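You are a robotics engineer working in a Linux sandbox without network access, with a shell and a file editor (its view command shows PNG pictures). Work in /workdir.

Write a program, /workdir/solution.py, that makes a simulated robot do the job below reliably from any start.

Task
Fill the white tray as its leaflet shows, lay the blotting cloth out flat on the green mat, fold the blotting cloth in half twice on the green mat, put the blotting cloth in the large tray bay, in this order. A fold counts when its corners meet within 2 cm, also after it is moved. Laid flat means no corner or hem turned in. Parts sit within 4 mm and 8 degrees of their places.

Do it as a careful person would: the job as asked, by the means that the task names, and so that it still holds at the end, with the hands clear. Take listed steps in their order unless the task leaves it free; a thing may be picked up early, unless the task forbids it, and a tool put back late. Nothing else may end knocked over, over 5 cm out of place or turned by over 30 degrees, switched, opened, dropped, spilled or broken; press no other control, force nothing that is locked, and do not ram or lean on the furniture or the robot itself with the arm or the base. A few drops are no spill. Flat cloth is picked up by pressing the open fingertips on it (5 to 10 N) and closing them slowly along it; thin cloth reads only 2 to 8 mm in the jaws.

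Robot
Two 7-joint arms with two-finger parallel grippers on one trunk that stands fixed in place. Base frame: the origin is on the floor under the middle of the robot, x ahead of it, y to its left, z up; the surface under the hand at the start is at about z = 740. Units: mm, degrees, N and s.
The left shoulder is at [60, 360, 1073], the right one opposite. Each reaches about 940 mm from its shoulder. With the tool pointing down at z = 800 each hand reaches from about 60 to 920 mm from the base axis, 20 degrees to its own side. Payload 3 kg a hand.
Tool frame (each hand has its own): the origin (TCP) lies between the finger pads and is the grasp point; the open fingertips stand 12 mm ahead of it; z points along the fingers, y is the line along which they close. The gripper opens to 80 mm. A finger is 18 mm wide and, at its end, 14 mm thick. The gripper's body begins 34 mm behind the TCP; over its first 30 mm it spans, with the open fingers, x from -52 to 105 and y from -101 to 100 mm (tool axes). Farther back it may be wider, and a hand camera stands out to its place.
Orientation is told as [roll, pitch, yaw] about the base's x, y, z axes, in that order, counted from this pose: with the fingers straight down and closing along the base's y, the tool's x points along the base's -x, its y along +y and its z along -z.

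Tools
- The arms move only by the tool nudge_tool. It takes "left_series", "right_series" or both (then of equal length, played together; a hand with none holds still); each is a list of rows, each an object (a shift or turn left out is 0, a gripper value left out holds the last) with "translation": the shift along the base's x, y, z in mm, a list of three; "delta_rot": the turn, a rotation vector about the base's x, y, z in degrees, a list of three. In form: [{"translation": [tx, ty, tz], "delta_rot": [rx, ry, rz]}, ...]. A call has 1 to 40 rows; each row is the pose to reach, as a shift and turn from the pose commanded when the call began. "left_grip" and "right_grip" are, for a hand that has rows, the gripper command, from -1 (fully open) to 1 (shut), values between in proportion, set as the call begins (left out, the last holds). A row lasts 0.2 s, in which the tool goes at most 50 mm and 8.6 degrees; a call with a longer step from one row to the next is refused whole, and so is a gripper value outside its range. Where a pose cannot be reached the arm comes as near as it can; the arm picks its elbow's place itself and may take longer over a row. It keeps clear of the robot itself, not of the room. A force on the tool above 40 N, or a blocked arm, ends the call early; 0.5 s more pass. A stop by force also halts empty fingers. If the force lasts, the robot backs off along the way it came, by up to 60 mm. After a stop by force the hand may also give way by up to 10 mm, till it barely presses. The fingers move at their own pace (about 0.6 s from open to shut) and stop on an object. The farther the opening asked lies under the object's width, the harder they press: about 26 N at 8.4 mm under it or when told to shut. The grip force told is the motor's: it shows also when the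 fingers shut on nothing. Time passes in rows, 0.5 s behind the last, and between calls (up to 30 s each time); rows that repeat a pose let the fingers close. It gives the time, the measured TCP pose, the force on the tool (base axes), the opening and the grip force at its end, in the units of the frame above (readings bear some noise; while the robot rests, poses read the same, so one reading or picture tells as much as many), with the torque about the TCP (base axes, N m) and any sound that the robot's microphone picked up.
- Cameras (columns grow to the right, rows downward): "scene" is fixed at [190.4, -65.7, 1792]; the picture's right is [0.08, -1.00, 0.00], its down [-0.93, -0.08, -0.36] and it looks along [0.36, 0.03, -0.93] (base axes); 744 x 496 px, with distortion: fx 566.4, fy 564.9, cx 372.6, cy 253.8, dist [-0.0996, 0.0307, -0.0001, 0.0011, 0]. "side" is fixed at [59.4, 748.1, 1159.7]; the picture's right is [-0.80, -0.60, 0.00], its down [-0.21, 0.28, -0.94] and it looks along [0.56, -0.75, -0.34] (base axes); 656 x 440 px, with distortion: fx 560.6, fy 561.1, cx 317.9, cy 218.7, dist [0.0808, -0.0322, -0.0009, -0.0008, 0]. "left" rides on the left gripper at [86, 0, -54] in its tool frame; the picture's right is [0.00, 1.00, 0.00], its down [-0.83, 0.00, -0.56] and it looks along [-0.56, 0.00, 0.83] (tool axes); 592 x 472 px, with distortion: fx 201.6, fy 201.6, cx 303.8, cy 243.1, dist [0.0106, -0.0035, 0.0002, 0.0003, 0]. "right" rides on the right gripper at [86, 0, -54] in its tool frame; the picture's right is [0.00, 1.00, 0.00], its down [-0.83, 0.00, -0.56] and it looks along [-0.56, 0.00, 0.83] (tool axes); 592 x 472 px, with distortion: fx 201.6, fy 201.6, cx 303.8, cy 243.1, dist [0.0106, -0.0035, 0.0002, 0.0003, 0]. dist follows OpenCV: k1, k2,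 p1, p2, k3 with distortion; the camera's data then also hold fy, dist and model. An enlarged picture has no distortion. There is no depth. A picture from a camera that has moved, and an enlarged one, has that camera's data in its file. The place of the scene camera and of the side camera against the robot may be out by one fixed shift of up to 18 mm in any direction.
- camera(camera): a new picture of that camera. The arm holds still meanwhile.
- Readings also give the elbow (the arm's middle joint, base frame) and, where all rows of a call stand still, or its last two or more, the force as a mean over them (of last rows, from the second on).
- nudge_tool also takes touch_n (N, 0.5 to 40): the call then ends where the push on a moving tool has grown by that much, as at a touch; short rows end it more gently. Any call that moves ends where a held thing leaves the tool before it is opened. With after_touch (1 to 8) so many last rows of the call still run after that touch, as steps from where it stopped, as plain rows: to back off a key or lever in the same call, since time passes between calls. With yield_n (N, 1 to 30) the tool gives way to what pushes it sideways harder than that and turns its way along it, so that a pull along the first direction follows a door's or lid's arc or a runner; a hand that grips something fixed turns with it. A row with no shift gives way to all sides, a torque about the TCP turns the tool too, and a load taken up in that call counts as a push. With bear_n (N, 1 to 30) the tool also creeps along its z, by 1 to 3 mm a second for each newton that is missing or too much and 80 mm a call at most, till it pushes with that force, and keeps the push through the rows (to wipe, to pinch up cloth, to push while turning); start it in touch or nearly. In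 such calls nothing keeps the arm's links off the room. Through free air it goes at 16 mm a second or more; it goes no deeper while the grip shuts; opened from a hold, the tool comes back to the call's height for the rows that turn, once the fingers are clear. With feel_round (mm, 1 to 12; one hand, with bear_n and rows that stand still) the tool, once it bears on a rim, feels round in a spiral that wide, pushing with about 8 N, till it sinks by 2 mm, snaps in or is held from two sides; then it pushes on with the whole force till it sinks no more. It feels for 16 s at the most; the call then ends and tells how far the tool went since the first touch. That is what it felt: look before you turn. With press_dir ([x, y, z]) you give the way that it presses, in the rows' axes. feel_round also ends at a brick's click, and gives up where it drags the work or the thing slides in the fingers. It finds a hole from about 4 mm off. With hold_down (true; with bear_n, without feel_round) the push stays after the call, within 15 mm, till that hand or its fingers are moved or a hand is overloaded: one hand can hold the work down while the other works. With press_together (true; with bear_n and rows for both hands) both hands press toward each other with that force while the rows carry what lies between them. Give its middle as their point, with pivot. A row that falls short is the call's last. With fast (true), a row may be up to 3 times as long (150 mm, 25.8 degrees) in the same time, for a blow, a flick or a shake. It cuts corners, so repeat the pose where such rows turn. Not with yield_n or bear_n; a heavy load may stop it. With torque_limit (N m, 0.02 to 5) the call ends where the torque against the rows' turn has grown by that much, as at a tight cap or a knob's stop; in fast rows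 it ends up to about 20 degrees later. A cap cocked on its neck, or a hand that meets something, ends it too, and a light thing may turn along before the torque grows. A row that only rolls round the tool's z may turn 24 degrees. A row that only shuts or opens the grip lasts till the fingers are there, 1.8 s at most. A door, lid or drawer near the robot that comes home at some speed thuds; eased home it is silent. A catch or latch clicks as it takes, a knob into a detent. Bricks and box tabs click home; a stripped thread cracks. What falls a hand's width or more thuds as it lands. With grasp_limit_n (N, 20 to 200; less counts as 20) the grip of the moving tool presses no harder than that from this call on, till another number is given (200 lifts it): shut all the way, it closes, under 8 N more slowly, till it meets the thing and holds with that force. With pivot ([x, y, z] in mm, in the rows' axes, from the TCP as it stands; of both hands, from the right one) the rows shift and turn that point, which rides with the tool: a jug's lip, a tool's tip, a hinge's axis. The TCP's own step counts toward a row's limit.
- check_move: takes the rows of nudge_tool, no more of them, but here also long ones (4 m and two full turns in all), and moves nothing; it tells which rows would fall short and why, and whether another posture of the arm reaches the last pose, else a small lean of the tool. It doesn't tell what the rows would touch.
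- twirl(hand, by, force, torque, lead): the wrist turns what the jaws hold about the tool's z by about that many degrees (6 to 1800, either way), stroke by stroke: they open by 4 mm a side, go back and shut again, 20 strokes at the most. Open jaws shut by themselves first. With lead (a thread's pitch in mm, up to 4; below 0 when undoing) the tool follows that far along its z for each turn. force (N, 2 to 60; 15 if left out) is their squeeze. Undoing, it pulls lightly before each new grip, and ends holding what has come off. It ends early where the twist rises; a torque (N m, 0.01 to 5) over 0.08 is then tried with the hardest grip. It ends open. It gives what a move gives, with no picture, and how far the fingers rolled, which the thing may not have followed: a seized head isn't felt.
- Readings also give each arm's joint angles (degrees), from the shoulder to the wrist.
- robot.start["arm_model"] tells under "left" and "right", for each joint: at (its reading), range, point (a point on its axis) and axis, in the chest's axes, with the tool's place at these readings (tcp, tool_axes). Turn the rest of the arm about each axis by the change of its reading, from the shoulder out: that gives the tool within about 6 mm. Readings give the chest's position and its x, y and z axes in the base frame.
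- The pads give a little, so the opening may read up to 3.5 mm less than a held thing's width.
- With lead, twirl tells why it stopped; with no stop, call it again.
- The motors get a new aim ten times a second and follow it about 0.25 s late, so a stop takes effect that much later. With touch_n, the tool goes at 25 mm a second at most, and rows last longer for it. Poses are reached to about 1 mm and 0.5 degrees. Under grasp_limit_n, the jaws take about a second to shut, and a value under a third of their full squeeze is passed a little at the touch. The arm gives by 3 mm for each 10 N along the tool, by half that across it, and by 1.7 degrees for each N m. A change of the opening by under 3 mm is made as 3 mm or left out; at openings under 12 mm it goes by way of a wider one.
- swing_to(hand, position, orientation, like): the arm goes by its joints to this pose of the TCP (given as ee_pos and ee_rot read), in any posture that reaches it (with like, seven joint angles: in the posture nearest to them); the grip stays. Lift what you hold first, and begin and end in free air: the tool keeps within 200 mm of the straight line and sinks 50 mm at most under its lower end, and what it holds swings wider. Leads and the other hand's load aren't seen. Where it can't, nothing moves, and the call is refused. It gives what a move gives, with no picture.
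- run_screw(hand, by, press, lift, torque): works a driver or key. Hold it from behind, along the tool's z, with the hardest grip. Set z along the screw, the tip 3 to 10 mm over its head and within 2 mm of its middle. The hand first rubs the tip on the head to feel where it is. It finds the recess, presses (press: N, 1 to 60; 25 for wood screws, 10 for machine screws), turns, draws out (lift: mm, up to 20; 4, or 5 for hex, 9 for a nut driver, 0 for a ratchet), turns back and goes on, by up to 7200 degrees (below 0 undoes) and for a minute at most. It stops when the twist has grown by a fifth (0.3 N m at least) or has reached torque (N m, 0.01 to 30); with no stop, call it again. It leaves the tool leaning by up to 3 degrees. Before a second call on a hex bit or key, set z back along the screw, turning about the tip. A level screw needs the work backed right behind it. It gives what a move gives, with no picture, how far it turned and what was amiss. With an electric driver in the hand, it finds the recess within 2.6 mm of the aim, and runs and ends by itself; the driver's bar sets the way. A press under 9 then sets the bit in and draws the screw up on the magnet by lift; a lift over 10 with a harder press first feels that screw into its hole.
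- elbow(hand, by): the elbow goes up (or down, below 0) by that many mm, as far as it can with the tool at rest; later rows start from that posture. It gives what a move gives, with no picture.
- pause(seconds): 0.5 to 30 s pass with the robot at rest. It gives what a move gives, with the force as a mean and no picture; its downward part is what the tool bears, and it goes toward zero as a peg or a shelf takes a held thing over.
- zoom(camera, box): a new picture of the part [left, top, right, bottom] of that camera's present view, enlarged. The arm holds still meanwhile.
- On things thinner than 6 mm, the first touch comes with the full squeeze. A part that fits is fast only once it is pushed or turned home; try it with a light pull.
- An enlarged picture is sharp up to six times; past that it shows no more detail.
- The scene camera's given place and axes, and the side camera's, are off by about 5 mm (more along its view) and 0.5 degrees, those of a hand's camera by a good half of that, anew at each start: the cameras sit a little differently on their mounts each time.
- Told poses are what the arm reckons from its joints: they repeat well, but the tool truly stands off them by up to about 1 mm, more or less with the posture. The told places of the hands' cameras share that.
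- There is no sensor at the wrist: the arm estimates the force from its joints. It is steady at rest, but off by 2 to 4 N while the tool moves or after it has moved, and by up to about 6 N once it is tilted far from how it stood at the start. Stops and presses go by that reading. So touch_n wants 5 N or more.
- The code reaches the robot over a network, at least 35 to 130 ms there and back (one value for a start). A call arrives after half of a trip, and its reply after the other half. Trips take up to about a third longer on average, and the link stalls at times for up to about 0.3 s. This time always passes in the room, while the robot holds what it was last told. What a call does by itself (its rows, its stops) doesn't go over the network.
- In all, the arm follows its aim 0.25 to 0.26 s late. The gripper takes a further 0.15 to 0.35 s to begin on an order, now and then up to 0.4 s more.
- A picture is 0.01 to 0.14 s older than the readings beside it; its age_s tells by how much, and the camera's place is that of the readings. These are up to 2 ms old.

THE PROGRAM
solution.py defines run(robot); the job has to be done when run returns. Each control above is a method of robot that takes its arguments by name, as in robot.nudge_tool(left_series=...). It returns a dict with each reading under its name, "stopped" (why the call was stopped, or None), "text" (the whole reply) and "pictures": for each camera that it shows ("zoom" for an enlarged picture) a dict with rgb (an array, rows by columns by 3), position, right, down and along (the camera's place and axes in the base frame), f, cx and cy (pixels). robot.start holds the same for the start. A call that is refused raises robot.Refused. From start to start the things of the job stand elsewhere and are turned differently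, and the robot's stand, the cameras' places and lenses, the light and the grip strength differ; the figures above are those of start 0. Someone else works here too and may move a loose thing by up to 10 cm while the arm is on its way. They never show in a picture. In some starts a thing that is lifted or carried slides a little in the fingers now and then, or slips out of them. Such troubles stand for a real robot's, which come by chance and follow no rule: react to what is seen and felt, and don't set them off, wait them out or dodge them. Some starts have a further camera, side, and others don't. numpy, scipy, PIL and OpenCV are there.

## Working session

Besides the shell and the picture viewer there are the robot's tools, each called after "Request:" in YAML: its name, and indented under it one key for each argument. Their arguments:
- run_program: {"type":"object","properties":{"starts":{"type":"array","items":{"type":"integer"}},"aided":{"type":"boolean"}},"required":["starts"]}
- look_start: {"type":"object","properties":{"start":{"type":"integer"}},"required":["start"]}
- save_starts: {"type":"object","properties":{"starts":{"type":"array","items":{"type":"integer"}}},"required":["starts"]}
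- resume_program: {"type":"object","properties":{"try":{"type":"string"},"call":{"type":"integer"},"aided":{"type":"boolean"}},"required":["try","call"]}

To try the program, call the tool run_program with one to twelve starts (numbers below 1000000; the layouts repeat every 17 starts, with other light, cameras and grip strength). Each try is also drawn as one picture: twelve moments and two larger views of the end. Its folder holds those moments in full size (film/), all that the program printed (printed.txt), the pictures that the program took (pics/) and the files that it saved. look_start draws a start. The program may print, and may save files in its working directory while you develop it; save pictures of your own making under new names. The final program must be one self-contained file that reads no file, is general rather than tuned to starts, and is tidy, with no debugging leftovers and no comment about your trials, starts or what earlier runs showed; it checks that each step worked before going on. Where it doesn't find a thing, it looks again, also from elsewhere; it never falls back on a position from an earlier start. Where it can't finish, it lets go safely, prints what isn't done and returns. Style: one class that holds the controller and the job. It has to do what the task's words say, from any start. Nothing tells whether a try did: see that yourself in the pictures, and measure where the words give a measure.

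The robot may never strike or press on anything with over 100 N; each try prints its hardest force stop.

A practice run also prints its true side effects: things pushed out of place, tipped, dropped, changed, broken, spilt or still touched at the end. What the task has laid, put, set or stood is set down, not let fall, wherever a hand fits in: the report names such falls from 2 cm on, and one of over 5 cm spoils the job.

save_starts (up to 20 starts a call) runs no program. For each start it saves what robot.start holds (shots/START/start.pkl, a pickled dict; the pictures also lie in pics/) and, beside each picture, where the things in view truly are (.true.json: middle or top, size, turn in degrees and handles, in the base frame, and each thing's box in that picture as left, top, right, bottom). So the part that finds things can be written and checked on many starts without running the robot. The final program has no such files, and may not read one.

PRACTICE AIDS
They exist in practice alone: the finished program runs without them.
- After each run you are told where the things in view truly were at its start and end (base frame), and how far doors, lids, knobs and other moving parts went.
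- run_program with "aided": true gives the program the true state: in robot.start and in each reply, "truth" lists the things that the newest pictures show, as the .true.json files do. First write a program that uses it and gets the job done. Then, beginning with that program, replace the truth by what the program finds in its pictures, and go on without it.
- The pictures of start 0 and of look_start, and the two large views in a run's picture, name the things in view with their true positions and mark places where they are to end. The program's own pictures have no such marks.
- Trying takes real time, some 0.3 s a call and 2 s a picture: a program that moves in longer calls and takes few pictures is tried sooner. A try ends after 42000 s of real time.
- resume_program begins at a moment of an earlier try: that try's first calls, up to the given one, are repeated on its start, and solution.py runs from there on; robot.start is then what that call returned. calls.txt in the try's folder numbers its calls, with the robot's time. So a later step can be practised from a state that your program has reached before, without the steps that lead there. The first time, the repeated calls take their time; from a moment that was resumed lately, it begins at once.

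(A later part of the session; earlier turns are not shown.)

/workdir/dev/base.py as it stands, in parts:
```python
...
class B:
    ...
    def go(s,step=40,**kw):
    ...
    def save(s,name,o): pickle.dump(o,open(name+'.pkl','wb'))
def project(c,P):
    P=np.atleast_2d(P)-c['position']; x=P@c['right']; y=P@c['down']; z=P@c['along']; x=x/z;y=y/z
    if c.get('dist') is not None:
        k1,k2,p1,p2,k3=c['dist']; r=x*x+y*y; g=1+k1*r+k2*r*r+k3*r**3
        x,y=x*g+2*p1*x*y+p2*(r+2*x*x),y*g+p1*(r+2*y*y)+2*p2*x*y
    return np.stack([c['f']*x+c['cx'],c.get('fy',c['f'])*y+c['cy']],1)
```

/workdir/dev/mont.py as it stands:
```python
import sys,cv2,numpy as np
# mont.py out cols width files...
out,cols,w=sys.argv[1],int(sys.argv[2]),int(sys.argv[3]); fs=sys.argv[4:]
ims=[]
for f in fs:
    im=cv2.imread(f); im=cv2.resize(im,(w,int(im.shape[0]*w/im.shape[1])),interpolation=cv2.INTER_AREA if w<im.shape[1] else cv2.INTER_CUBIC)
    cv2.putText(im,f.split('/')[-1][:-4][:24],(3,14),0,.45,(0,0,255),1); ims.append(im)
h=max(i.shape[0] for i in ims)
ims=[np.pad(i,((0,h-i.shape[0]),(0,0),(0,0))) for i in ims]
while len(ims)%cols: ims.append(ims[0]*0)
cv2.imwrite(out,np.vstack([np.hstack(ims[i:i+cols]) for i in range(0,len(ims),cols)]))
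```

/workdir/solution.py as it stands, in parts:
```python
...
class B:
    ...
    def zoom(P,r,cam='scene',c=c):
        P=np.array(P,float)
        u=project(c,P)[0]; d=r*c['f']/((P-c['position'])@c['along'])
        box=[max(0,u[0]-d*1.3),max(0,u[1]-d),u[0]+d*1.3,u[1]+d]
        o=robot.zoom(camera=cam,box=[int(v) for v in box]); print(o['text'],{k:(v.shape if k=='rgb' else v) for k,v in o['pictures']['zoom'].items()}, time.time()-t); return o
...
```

View /tmp/a.png

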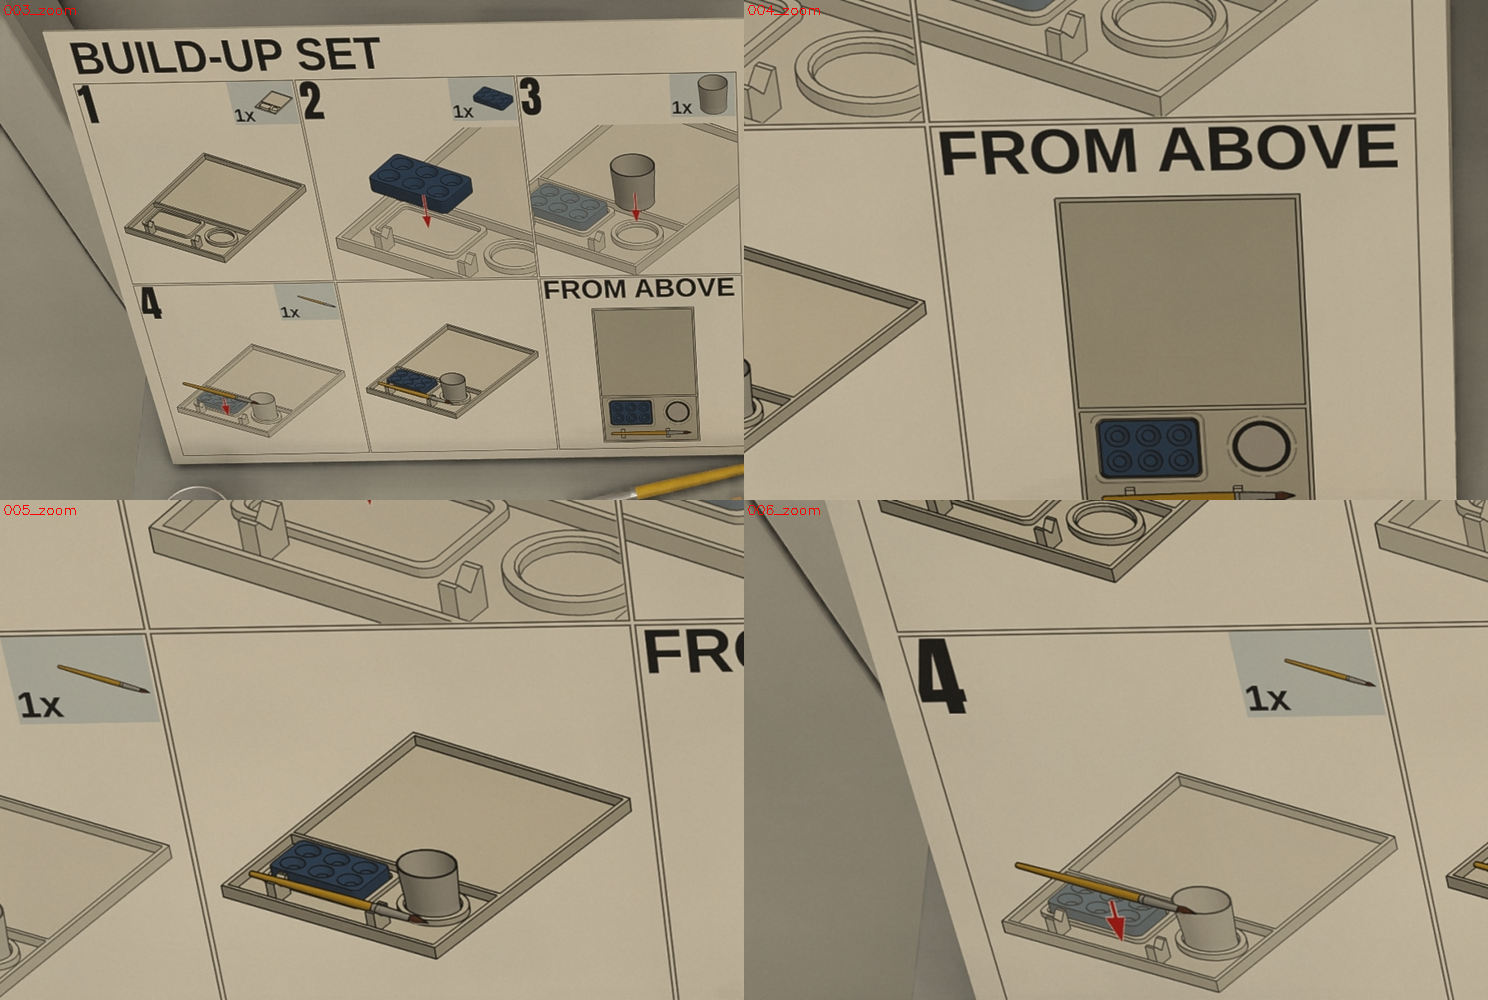

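View /tmp/b.png

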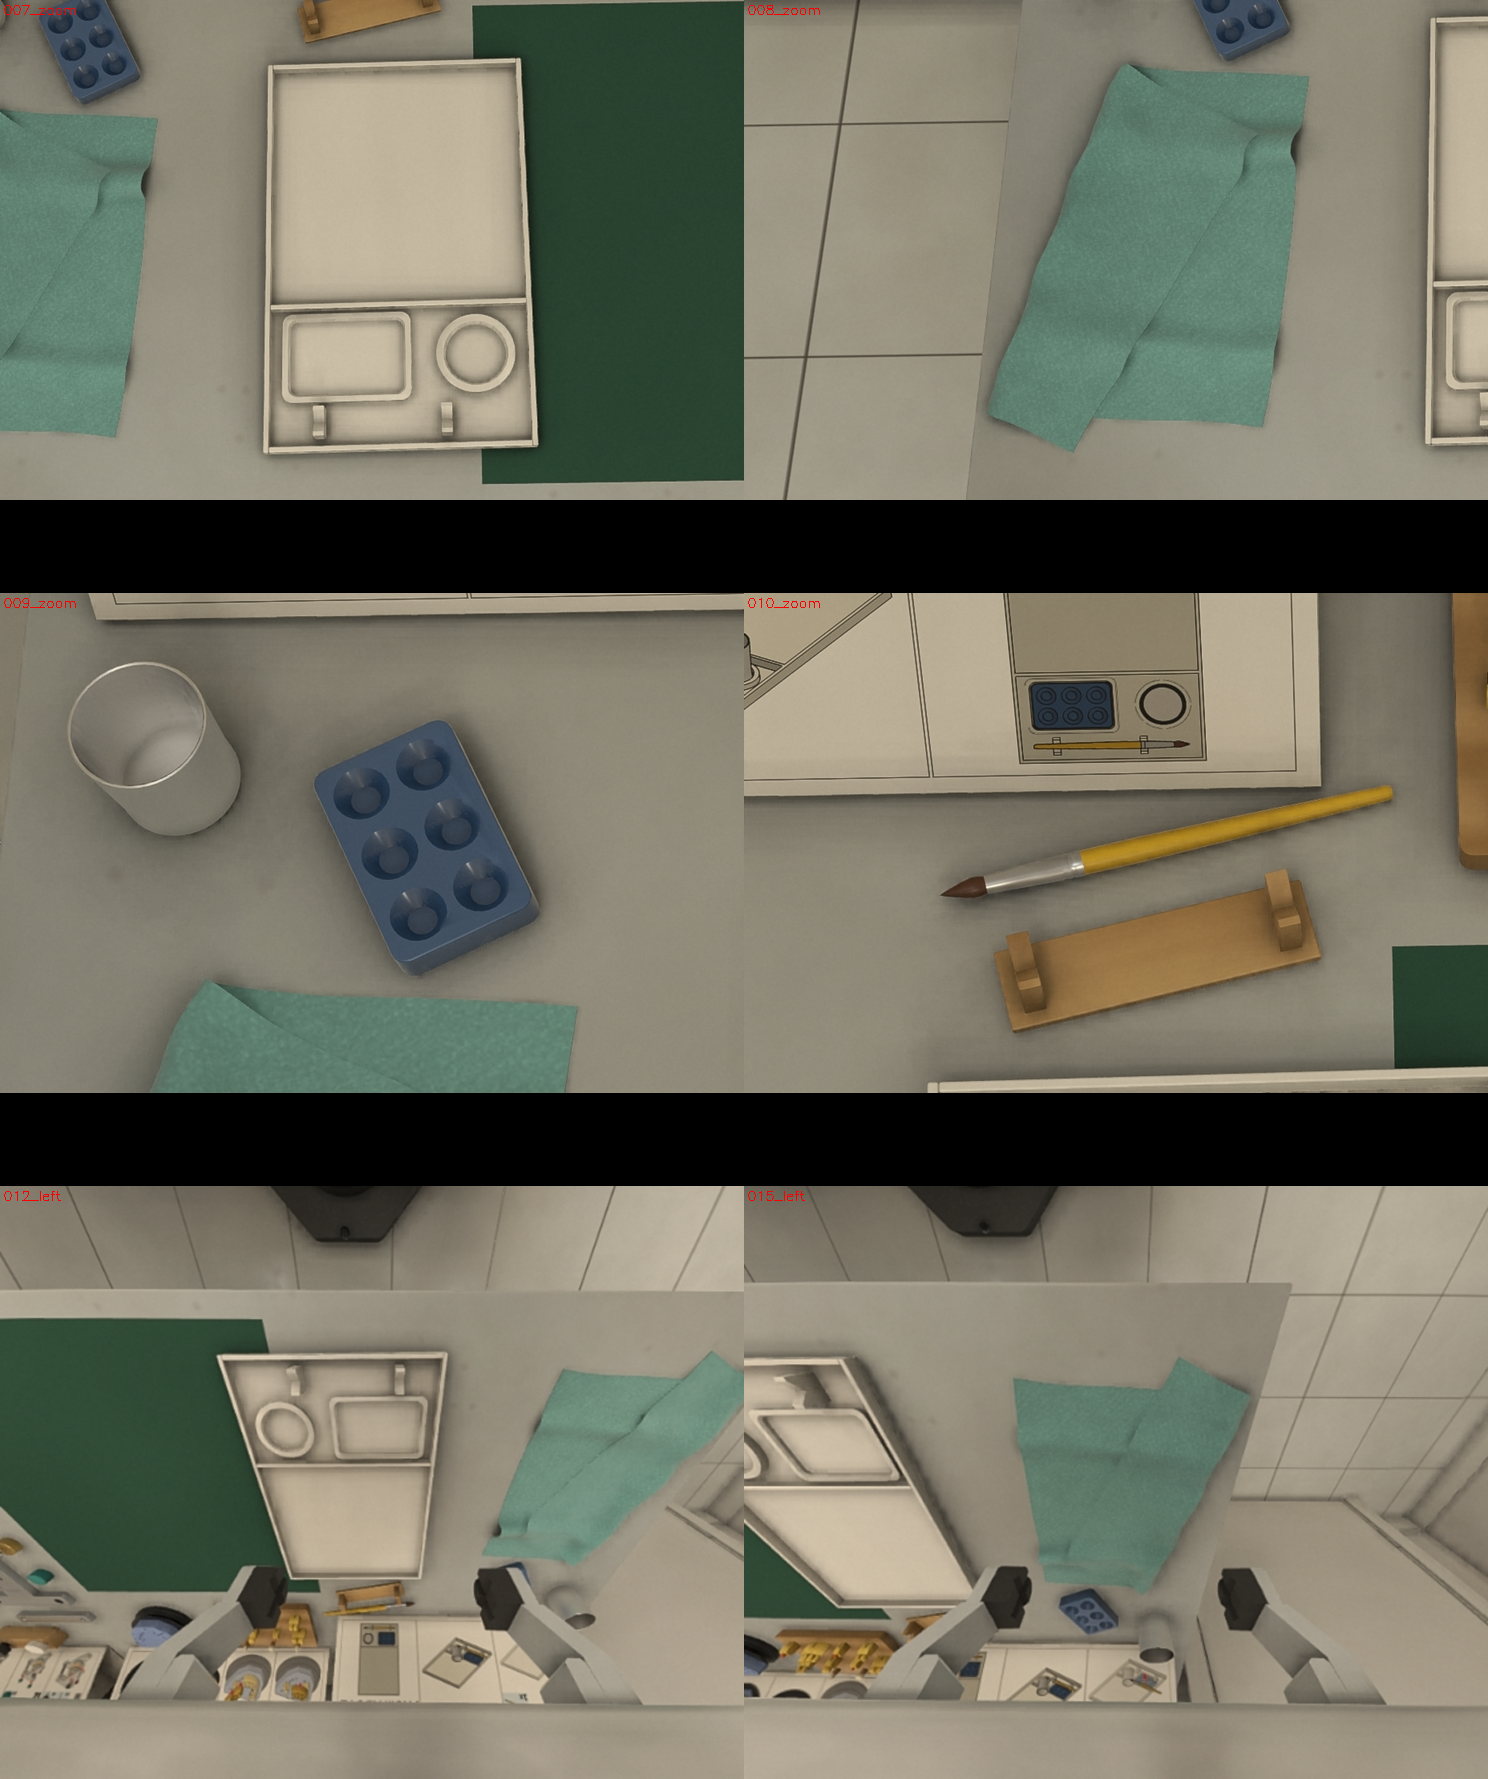

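```bash
cd /workdir; cat >> dev/base.py <<'E'
def gv(w): return float(np.clip(1-w/40.,-1,1))
def things(o): return {x['name']:x for x in o['truth']}
def st(o,h): return f"t={o['time_s']} {h} p={o[h+'_ee_pos']} r={o[h+'_ee_rot']} F={o[h+'_wrist_force']} w={o[h+'_width']} ff={o[h+'_finger_force']} stop={o['stopped']}"
def zoom_at(robot,cam,c,P,r):
    P=np.array(P,float); u=project(c,P)[0]; d=r*c['f']/((P-c['position'])@c['along'])
    H,W=c['rgb'].shape[:2]; a=W/H
    d=min(d,H/2-1); u=np.clip(u,[d*a,d],[W-d*a,H-d])
    return robot.zoom(camera=cam,box=[int(u[0]-d*a),int(u[1]-d),int(u[0]+d*a),int(u[1]+d)])
def cl(o):
    t=things(o).get('blotting cloth')
    return None if t is None else {k:t[k] for k in t if k in('own_corners','top_z','lies_open')}
E
cat dev/base.py > solution.py; cat >> solution.py <<'E'
def run(robot):
    b=B(robot); t=time.time()
    P=robot.start['pictures']
    C=np.array(things(robot.start)['blotting cloth']['own_corners'])
    def look(p,r=60):
        o=zoom_at(robot,'side',P['side'],p,r); print('   ',cl(o),round(time.time()-t))
        robot.zoom(camera='left',box=[204,230,404,390])
    def hold(h,n=2,**kw):
        b.last=o=robot.nudge_tool(**{h+'_series':[dict(translation=[0,0,0])]*n},**kw); 
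        b.cmd[h]=(np.array(o[h+'_ee_pos']),b.cmd[h][1]); print(st(o,h)); return o
    p=C[1]+[15,22,0]
    o=b.go(left=([p[0],p[1],790],[0,0,0]),right=([350,-560,1080],[0,0,0]),left_grip=gv(36)); print(st(o,'left'))
    o=b.go(left=([p[0],p[1],760],[0,0,0])); print(st(o,'left'))
    look(p)
    o=hold('left',5,bear_n=7); print(o['text'][:300])
    look(p)
    o=hold('left',5,bear_n=7,left_grip=1,grasp_limit_n=60)
    look(p)
    o=b.go(left=([p[0],p[1],790],[0,0,0]),step=10); print(st(o,'left'))
    look(p+[0,0,30],80)
    o=b.go(left=([p[0],p[1]-20,880],[0,0,0]),step=20); print(st(o,'left'))
    look(p+[0,0,70],150)
    o=b.go(left=([p[0]-10,p[1]-60,756],[0,0,0]),step=20); print(st(o,'left'))
    look(p+[0,-60,0],100)
    o=hold('left',2,left_grip=gv(40))
    o=b.go(left=([p[0]-10,p[1]-60,850],[0,0,0]),step=20); print(st(o,'left'))
    look(p+[0,-60,0],100)
E
```

```text
(no output)
```

Request:
run_program:
  starts: [6]
  aided: true

```text
start 6: the program ran to its end; ended at 19 s after 23 calls; force stops 0; side effects: none; picture: runs/003_start6/film.png
truly, at the start (base frame, mm): build-up tray middle [590.0, 57.0, 752.0], turned -89.0 degrees; welled mixing plate middle [766.0, 308.0, 747.0], turned 26.0 degrees; rinsing cup middle [797.0, 404.0, 765.0], turned 142.0 degrees; build-up brush middle [841.0, 77.0, 744.0], turned 104.0 degrees; blotting cloth middle [576.0, 355.0, 743.0], its own corners [[433.0, 399.0, 741.0], [448.0, 271.0, 741.0], [704.0, 251.0, 741.0], [657.0, 282.0, 752.0]], 60% lying open; green mat top [605.0, -205.0, 740.0], turned -90.0 degrees; large tray bay top [644.0, 58.0, 744.0], turned -89.0 degrees; incisor section middle [851.0, -136.0, 763.0], turned -90.0 degrees; molar die middle [850.0, -178.0, 760.0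], turned -90.0 degrees; premolar die middle [850.0, -94.0, 760.0], turned -90.0 degrees; premolar section middle [850.0, -52.0, 762.0], turned -90.0 degrees; single molar section middle [895.0, -136.0, 762.0], turned -90.0 degrees; canine section middle [895.0, -178.0, 763.0], turned -90.0 degrees; canine die middle [895.0, -94.0, 760.0], turned -90.0 degrees; die rack middle [895.0, -115.0, 753.0], turned -90.0 degrees; double molar section middle [895.0, -52.0, 762.0], turned -90.0 degrees
truly, at the end (base frame, mm): build-up tray middle [590.0, 57.0, 752.0], turned -89.0 degrees; welled mixing plate middle [766.0, 308.0, 747.0], turned 26.0 degrees; rinsing cup middle [797.0, 404.0, 765.0], turned 142.0 degrees; build-up brush middle [841.0, 77.0, 744.0], turned 104.0 degrees; blotting cloth middle [576.0, 355.0, 743.0], its own corners [[433.0, 399.0, 741.0], [448.0, 271.0, 741.0], [704.0, 251.0, 741.0], [657.0, 282.0, 752.0]], 60% lying open; green mat top [605.0, -205.0, 740.0], turned -90.0 degrees; large tray bay top [644.0, 58.0, 744.0], turned -89.0 degrees; wooden brush rest middle [797.0, 80.0, 752.0], turned -76.0 degrees
t=4.2 left p=[462.8, 293.2, 789.9] r=[0.0, 0.1, 0.0] F=[-1.3, -1.6, 1.4] w=35.9 ff=0.0 stop=None
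t=5.0 left p=[463.1, 293.3, 759.8] r=[0.0, 0.1, 0.0] F=[-0.5, -2.5, 2.6] w=35.9 ff=0.0 stop=None
    {'top_z': 758.0, 'own_corners': [[433.0, 399.0, 741.0], [448.0, 271.0, 741.0], [704.0, 251.0, 741.0], [657.0, 282.0, 752.0]], 'lies_open': 0.6} 11
t=7.0 left p=[463.1, 293.4, 755.2] r=[0.0, 0.1, 0.0] F=[-0.9, -1.1, 0.1] w=35.9 ff=0.0 stop=None
time_s: 7.0
left_ee_pos: [463.1, 293.4, 755.2]
left_ee_rot: [0.0, 0.1, 0.0]
left_wrist_force: [-0.9, -1.1, 0.1]
left_mean force: [-1.25, -2.19, 1.48]
left_ft_torque: [-0.02, -0.23, -0.13]
left_width: 35.9
left_finger_force: 0.0
left_joint angles: [4.6, 22.2, 2.8, 151.3, -8.9, 6.7, 16.0]
left_elbow: 
    {'top_z': 758.0, 'own_corners': [[433.0, 399.0, 741.0], [448.0, 271.0, 741.0], [704.0, 251.0, 741.0], [657.0, 282.0, 752.0]], 'lies_open': 0.6} 19
t=9.5 left p=[463.1, 293.0, 753.7] r=[0.0, -0.1, 0.0] F=[-0.7, -1.7, 3.2] w=0.0 ff=32.0 stop=None
    {'top_z': 758.0, 'own_corners': [[433.0, 399.0, 741.0], [449.0, 270.0, 741.0], [704.0, 251.0, 741.0], [657.0, 282.0, 752.0]], 'lies_open': 0.6} 34
t=11.3 left p=[462.3, 293.2, 787.2] r=[0.0, 0.1, 0.0] F=[-0.8, -1.2, 0.6] w=0.0 ff=31.7 stop=None
    {'top_z': 758.0, 'own_corners': [[433.0, 399.0, 741.0], [448.0, 271.0, 741.0], [704.0, 251.0, 741.0], [657.0, 282.0, 752.0]], 'lies_open': 0.6} 44
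t=13.2 left p=[463.1, 272.7, 877.7] r=[0.0, 0.0, 0.0] F=[-1.9, -0.5, 0.7] w=0.0 ff=31.9 stop=None
    {'top_z': 758.0, 'own_corners': [[433.0, 399.0, 741.0], [448.0, 271.0, 741.0], [704.0, 251.0, 741.0], [657.0, 282.0, 752.0]], 'lies_open': 0.6} 50
t=15.6 left p=[452.3, 232.7, 753.8] r=[0.0, 0.1, 0.0] F=[-0.4, -1.0, 3.9] w=0.0 ff=31.7 stop=None
    {'top_z': 758.0, 'own_corners': [[433.0, 399.0, 741.0], [448.0, 271.0, 741.0], [704.0, 251.0, 741.0], [657.0, 282.0, 752.0]], 'lies_open': 0.6} 58
t=17.5 left p=[452.2, 233.0, 753.8] r=[0.0, 0.1, 0.0] F=[-0.4, -0.9, 3.5] w=40.0 ff=0.1 stop=None
t=19.1 left p=[452.8, 232.8, 850.0] r=[-0.1, 0.0, 0.0] F=[-3.9, -1.2, -1.0] w=40.0 ff=0.0 stop=None
    {'top_z': 758.0, 'own_corners': [[433.0, 399.0, 741.0], [448.0, 271.0, 741.0], [704.0, 251.0, 741.0], [657.0, 282.0, 752.0]], 'lies_open': 0.6} 72
```

```bash
cd /workdir; cat dev/base.py > solution.py; cat >> solution.py <<'E'
def run(robot):
    b=B(robot); t=time.time()
    P=robot.start['pictures']
    C=np.array(things(robot.start)['blotting cloth']['own_corners'])
    def look(p,r=60):
        o=zoom_at(robot,'side',P['side'],p,r); print('   ',cl(o),round(time.time()-t))
        robot.zoom(camera='left',box=[204,230,404,390])
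    def hold(h,n=2,**kw):
        b.last=o=robot.nudge_tool(**{h+'_series':[dict(translation=[0,0,0])]*n},**kw); 
        print(st(o,h),o.get(h+'_mean force')); return o
    p=C[1]+[15,22,0]
    o=b.go(left=([p[0],p[1],790],[0,0,0]),right=([350,-560,1080],[0,0,0]),left_grip=gv(36)); print(st(o,'left'))
    o=b.go(left=([p[0],p[1],760],[0,0,0])); print(st(o,'left'))
    for z in (756,754,753,752,751,750):
        o=b.go(left=([p[0],p[1],z],[0,0,0])); print(z,st(o,'left'))
    look(p)
    o=hold('left',8,left_grip=1,grasp_limit_n=60)
    look(p)
    o=b.go(left=([p[0],p[1],790],[0,0,0]),step=10); print(st(o,'left'))
    look(p+[0,0,30],80)
    o=b.go(left=([p[0],p[1]-20,880],[0,0,0]),step=20); print(st(o,'left'))
    look(p+[0,0,70],150)
    o=b.go(left=([p[0]-10,p[1]-60,756],[0,0,0]),step=20); print(st(o,'left'))
    look(p+[0,-60,0],100)
    o=hold('left',2,left_grip=gv(40))
    o=b.go(left=([p[0]-10,p[1]-60,850],[0,0,0]),step=20); print(st(o,'left'))
    look(p+[0,-60,0],100)
E
```

```text
(no output)
```

Request:
run_program:
  starts: [6]
  aided: true

```text
start 6: the program ran to its end; ended at 23 s after 26 calls; force stops 0; side effects: none; picture: runs/004_start6/film.png
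truly, at the start (base frame, mm): build-up tray middle [590.0, 57.0, 752.0], turned -89.0 degrees; welled mixing plate middle [766.0, 308.0, 747.0], turned 26.0 degrees; rinsing cup middle [797.0, 404.0, 765.0], turned 142.0 degrees; build-up brush middle [841.0, 77.0, 744.0], turned 104.0 degrees; blotting cloth middle [576.0, 355.0, 743.0], its own corners [[433.0, 399.0, 741.0], [448.0, 271.0, 741.0], [704.0, 251.0, 741.0], [657.0, 282.0, 752.0]], 60% lying open; green mat top [605.0, -205.0, 740.0], turned -90.0 degrees; large tray bay top [644.0, 58.0, 744.0], turned -89.0 degrees; incisor section middle [851.0, -136.0, 763.0], turned -90.0 degrees; molar die middle [850.0, -178.0, 760.0], turned -90.0 degrees; premolar die middle [850.0, -94.0, 760.0], turned -90.0 degrees; premolar section middle [850.0, -52.0, 762.0], turned -90.0 degrees; single molar section middle [895.0, -136.0, 762.0], turned -90.0 degrees; canine section middle [895.0, -178.0, 763.0], turned -90.0 degrees; canine die middle [895.0, -94.0, 760.0], turned -90.0 degrees; die rack middle [895.0, -115.0, 753.0], turned -90.0 degrees; double molar section middle [895.0, -52.0, 762.0], turned -90.0 degrees
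truly, at the end (base frame, mm): build-up tray middle [590.0, 57.0, 752.0], turned -89.0 degrees; welled mixing plate middle [766.0, 308.0, 747.0], turned 26.0 degrees; rinsing cup middle [797.0, 404.0, 765.0], turned 142.0 degrees; build-up brush middle [841.0, 77.0, 744.0], turned 104.0 degrees; blotting cloth middle [532.0, 303.0, 747.0], its own corners [[438.0, 253.0, 741.0], [438.0, 223.0, 741.0], [665.0, 230.0, 741.0], [609.0, 251.0, 745.0]], 48% lying open; green mat top [605.0, -205.0, 740.0], turned -90.0 degrees; large tray bay top [644.0, 58.0, 744.0], turned -89.0 degrees; wooden brush rest middle [797.0, 80.0, 752.0], turned -76.0 degrees
t=3.6 left p=[462.8, 292.8, 790.1] r=[0.0, 0.1, -0.1] F=[-1.7, -1.9, 1.7] w=35.9 ff=0.0 stop=None
t=4.4 left p=[463.2, 292.7, 760.2] r=[-0.1, 0.1, 0.0] F=[-3.0, -4.0, 2.1] w=35.9 ff=0.0 stop=None
756 t=5.3 left p=[463.2, 293.0, 756.2] r=[-0.1, 0.1, 0.0] F=[-3.1, -1.4, 1.9] w=35.9 ff=0.1 stop=None
754 t=6.1 left p=[463.2, 293.1, 754.0] r=[0.0, 0.1, 0.0] F=[-2.2, -3.2, 1.5] w=35.9 ff=0.0 stop=None
753 t=7.0 left p=[463.3, 293.0, 753.7] r=[0.0, 0.0, 0.0] F=[-3.1, -3.0, 1.7] w=35.9 ff=0.0 stop=None
752 t=7.8 left p=[463.3, 293.0, 753.6] r=[0.0, 0.0, 0.0] F=[-3.2, -2.6, 5.3] w=35.9 ff=0.1 stop=None
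751 t=8.7 left p=[463.6, 293.1, 753.7] r=[0.0, 0.0, 0.0] F=[-5.8, -0.1, 15.9] w=35.9 ff=0.3 stop=None
750 t=9.5 left p=[463.9, 293.0, 753.7] r=[0.0, -0.1, 0.0] F=[-1.5, -0.8, 9.7] w=35.9 ff=0.1 stop=None
    {'top_z': 758.0, 'own_corners': [[433.0, 399.0, 741.0], [449.0, 271.0, 740.0], [704.0, 251.0, 741.0], [657.0, 282.0, 752.0]], 'lies_open': 0.6} 46
t=13.4 left p=[463.8, 292.7, 753.9] r=[0.1, 0.0, 0.1] F=[0.1, -3.0, 5.0] w=2.0 ff=33.0 stop=None [-1.97, -1.92, 11.83]
    {'top_z': 757.0, 'own_corners': [[427.0, 377.0, 741.0], [449.0, 281.0, 740.0], [704.0, 251.0, 741.0], [658.0, 283.0, 753.0]], 'lies_open': 0.57} 85
t=15.2 left p=[462.8, 293.0, 789.8] r=[0.1, 0.2, 0.1] F=[-1.8, -2.2, -1.0] w=2.0 ff=33.5 stop=None
    {'top_z': 790.0, 'own_corners': [[424.0, 371.0, 741.0], [448.0, 286.0, 765.0], [707.0, 251.0, 741.0], [658.0, 281.0, 752.0]], 'lies_open': 0.56} 104
t=17.2 left p=[462.4, 272.9, 880.0] r=[0.1, 0.2, 0.1] F=[-0.1, -1.4, -0.7] w=2.0 ff=33.3 stop=None
    {'top_z': 880.0, 'own_corners': [[430.0, 246.0, 779.0], [447.0, 265.0, 856.0], [662.0, 228.0, 741.0], [608.0, 252.0, 746.0]], 'lies_open': 0.42} 124
t=19.5 left p=[452.7, 233.2, 756.3] r=[0.1, 0.1, 0.1] F=[-1.0, -1.2, 0.2] w=2.0 ff=32.9 stop=None
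    {'top_z': 779.0, 'own_corners': [[440.0, 235.0, 741.0], [439.0, 219.0, 741.0], [665.0, 230.0, 741.0], [610.0, 251.0, 745.0]], 'lies_open': 0.47} 148
t=21.3 left p=[452.8, 233.2, 756.5] r=[0.1, 0.1, 0.1] F=[-0.8, -1.4, 0.1] w=40.0 ff=0.0 stop=None [-0.79, -1.4, 0.06]
t=22.9 left p=[452.7, 233.1, 849.6] r=[0.1, 0.1, 0.1] F=[-0.7, -2.5, 0.2] w=40.0 ff=0.0 stop=None
    {'top_z': 779.0, 'own_corners': [[438.0, 253.0, 741.0], [438.0, 223.0, 741.0], [665.0, 230.0, 741.0], [609.0, 251.0, 745.0]], 'lies_open': 0.48} 176
```

```bash
cd /workdir; P=runs/004_start6/pics; ls $P | grep zoom.png | tr '\n' ' '; python3 dev/mont.py /tmp/a.png 4 400 $P/*_zoom.png
```

```text
010_zoom.png 011_zoom.png 014_zoom.png 015_zoom.png 017_zoom.png 018_zoom.png 020_zoom.png 021_zoom.png 024_zoom.png 025_zoom.png 028_zoom.png 029_zoom.png 
```

View /tmp/a.png

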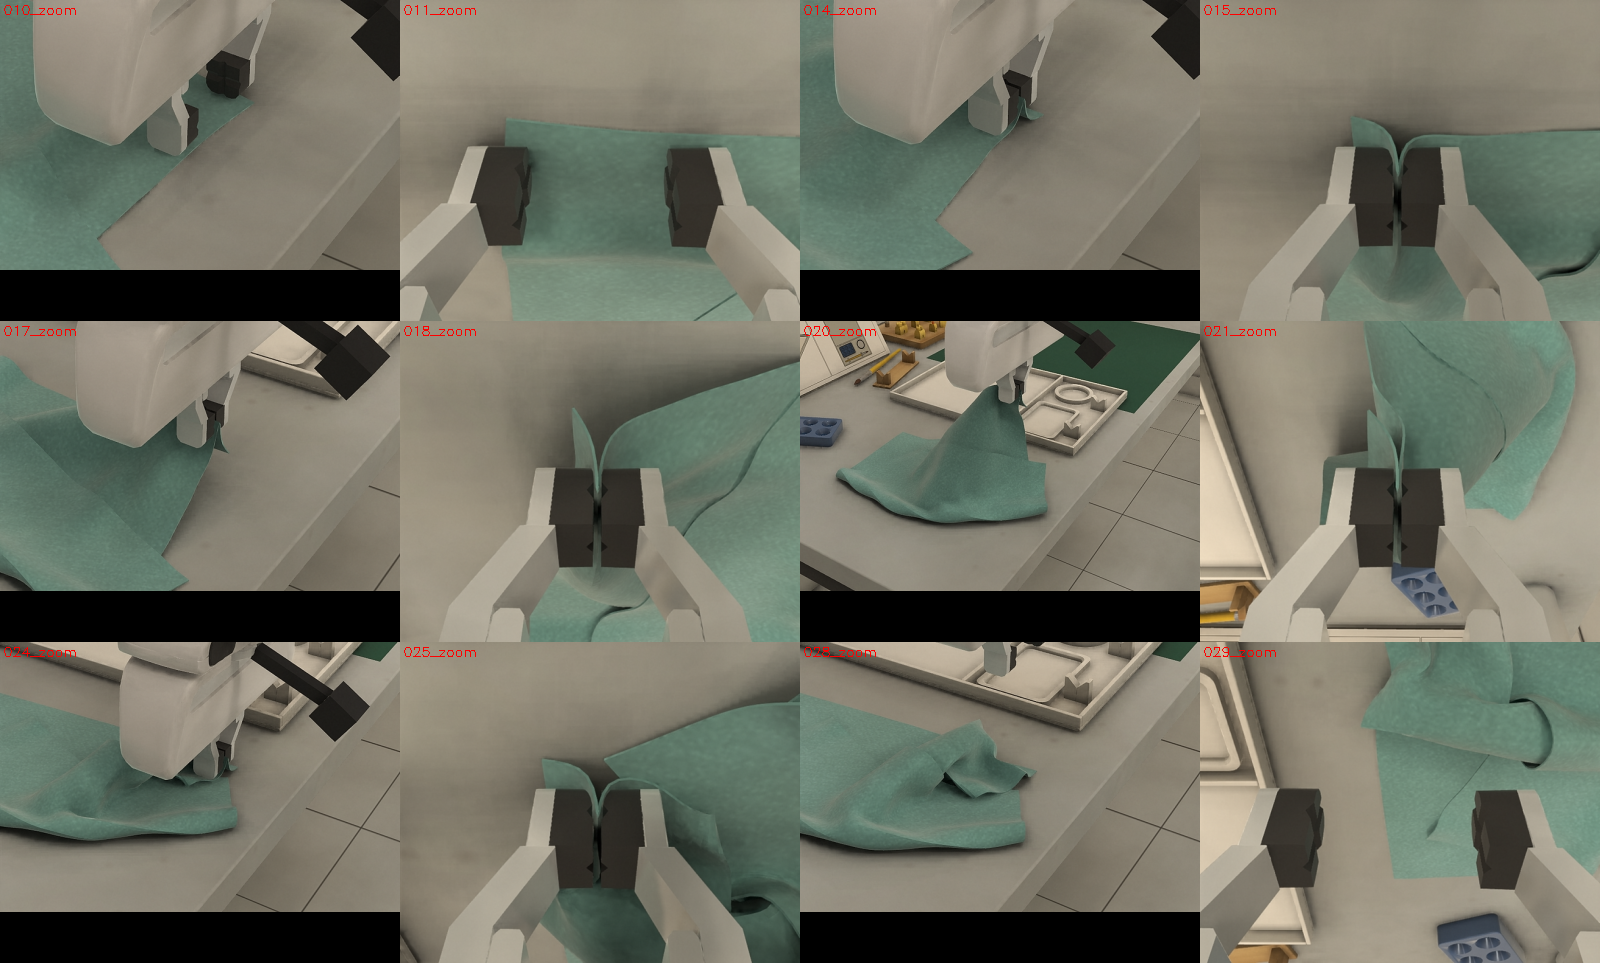

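```bash
cd /workdir; python3 - <<'E'
import pickle
for s in range(17):
    d=pickle.load(open(f'shots/{s}/start.pkl','rb')); print(s,d['pictures']['side']['position'],end='; ')
E
cat dev/base.py > solution.py; cat >> solution.py <<'E'
def run(robot):
    b=B(robot); D={}
    def keep(n,o):
        D[n]=dict(pic=list(o['pictures'].values())[0],truth=o.get('truth'),state={k:v for k,v in b.last.items() if k not in('pictures','truth','text')}); return o
    LP=([280,620,1080],[0,0,0]); RP=([280,-660,1080],[0,0,0])
    b.go(left=LP,right=RP,step=50)
    o=keep('scene',robot.camera(camera='scene')); c=o['pictures']['scene']
    T=things(robot.start); T.update(things(o))
    t=np.array(T['build-up tray']['centre']); m=np.array(T['green mat']['top'])
    keep('z_tray',zoom_at(robot,'scene',c,t,200))
    keep('z_mat',zoom_at(robot,'scene',c,m,270))
    keep('z_cloth',zoom_at(robot,'scene',c,T['blotting cloth']['centre'],180))
    for n in('welled mixing plate','rinsing cup','build-up brush'):
        keep('z_'+n.split()[-1],zoom_at(robot,'scene',c,T[n]['centre'],120))
    keep('z_back',zoom_at(robot,'scene',c,np.array(T['welled mixing plate']['centre'])+[90,-40,60],280))
    def view(n,h,p,rpy):
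        o=b.go(**{h:(p,rpy)},step=50)
        if np.linalg.norm(np.array(o[h+'_ee_pos'])-p)>3: print(n,st(o,h))
        keep(n,robot.camera(camera=h))
    pl=np.array(T['welled mixing plate']['centre']); br=np.array(T['build-up brush']['centre']); cu=np.array(T['rinsing cup']['centre'])
    view('l_cup','left',[cu[0]-60,cu[1]-40,930],[0,-12,0])
    view('l_brush','left',[br[0]-90,br[1]+30,930],[0,-20,0])
    view('l0','left',[t[0]-20,t[1]+30,980],[0,0,0])
    view('l1','left',[t[0],t[1]+50,980],[0,0,-90])
    view('l2','left',[t[0]+20,t[1]+60,980],[0,0,-170])
    b.go(left=(LP[0],[0,0,-90]),step=50)
    view('r0','right',[m[0]-30,m[1]+100,980],[0,0,0])
    view('r1','right',[m[0],m[1]+100,980],[0,0,90])
    view('r2','right',[m[0]+30,m[1]+100,980],[0,0,170])
    b.save('survey',D)
E
```

```text
0 [  59.4  748.1 1159.7]; 1 [ 495.8  822.9 1145.5]; 2 [ 218.5 -877.6 1212.4]; 3 [ 234.7  738.9 1191.2]; 4 [ 136.7 -814.6 1088. ]; 5 [  169.7 -1258.6  1157.3]; 6 [ 161.9  802.8 1178.8]; 7 [ 429.9 -965.6 1254. ]; 8 [ 101.7  734.7 1175.3]; 9 [ 307.8  774.1 1219.7]; 10 [  220.8 -1012.8  1049.8]; 11 [ 131.6  671.4 1274.2]; 12 [ 190.9 -816.4 1097.4]; 13 [   9.1  811.1 1072.8]; 14 [ 178.5 -976.5 1099.2]; 15 [  62.1  575.7 1214.6]; 16 [ 311.2 -846.1 1206.1]; 
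```

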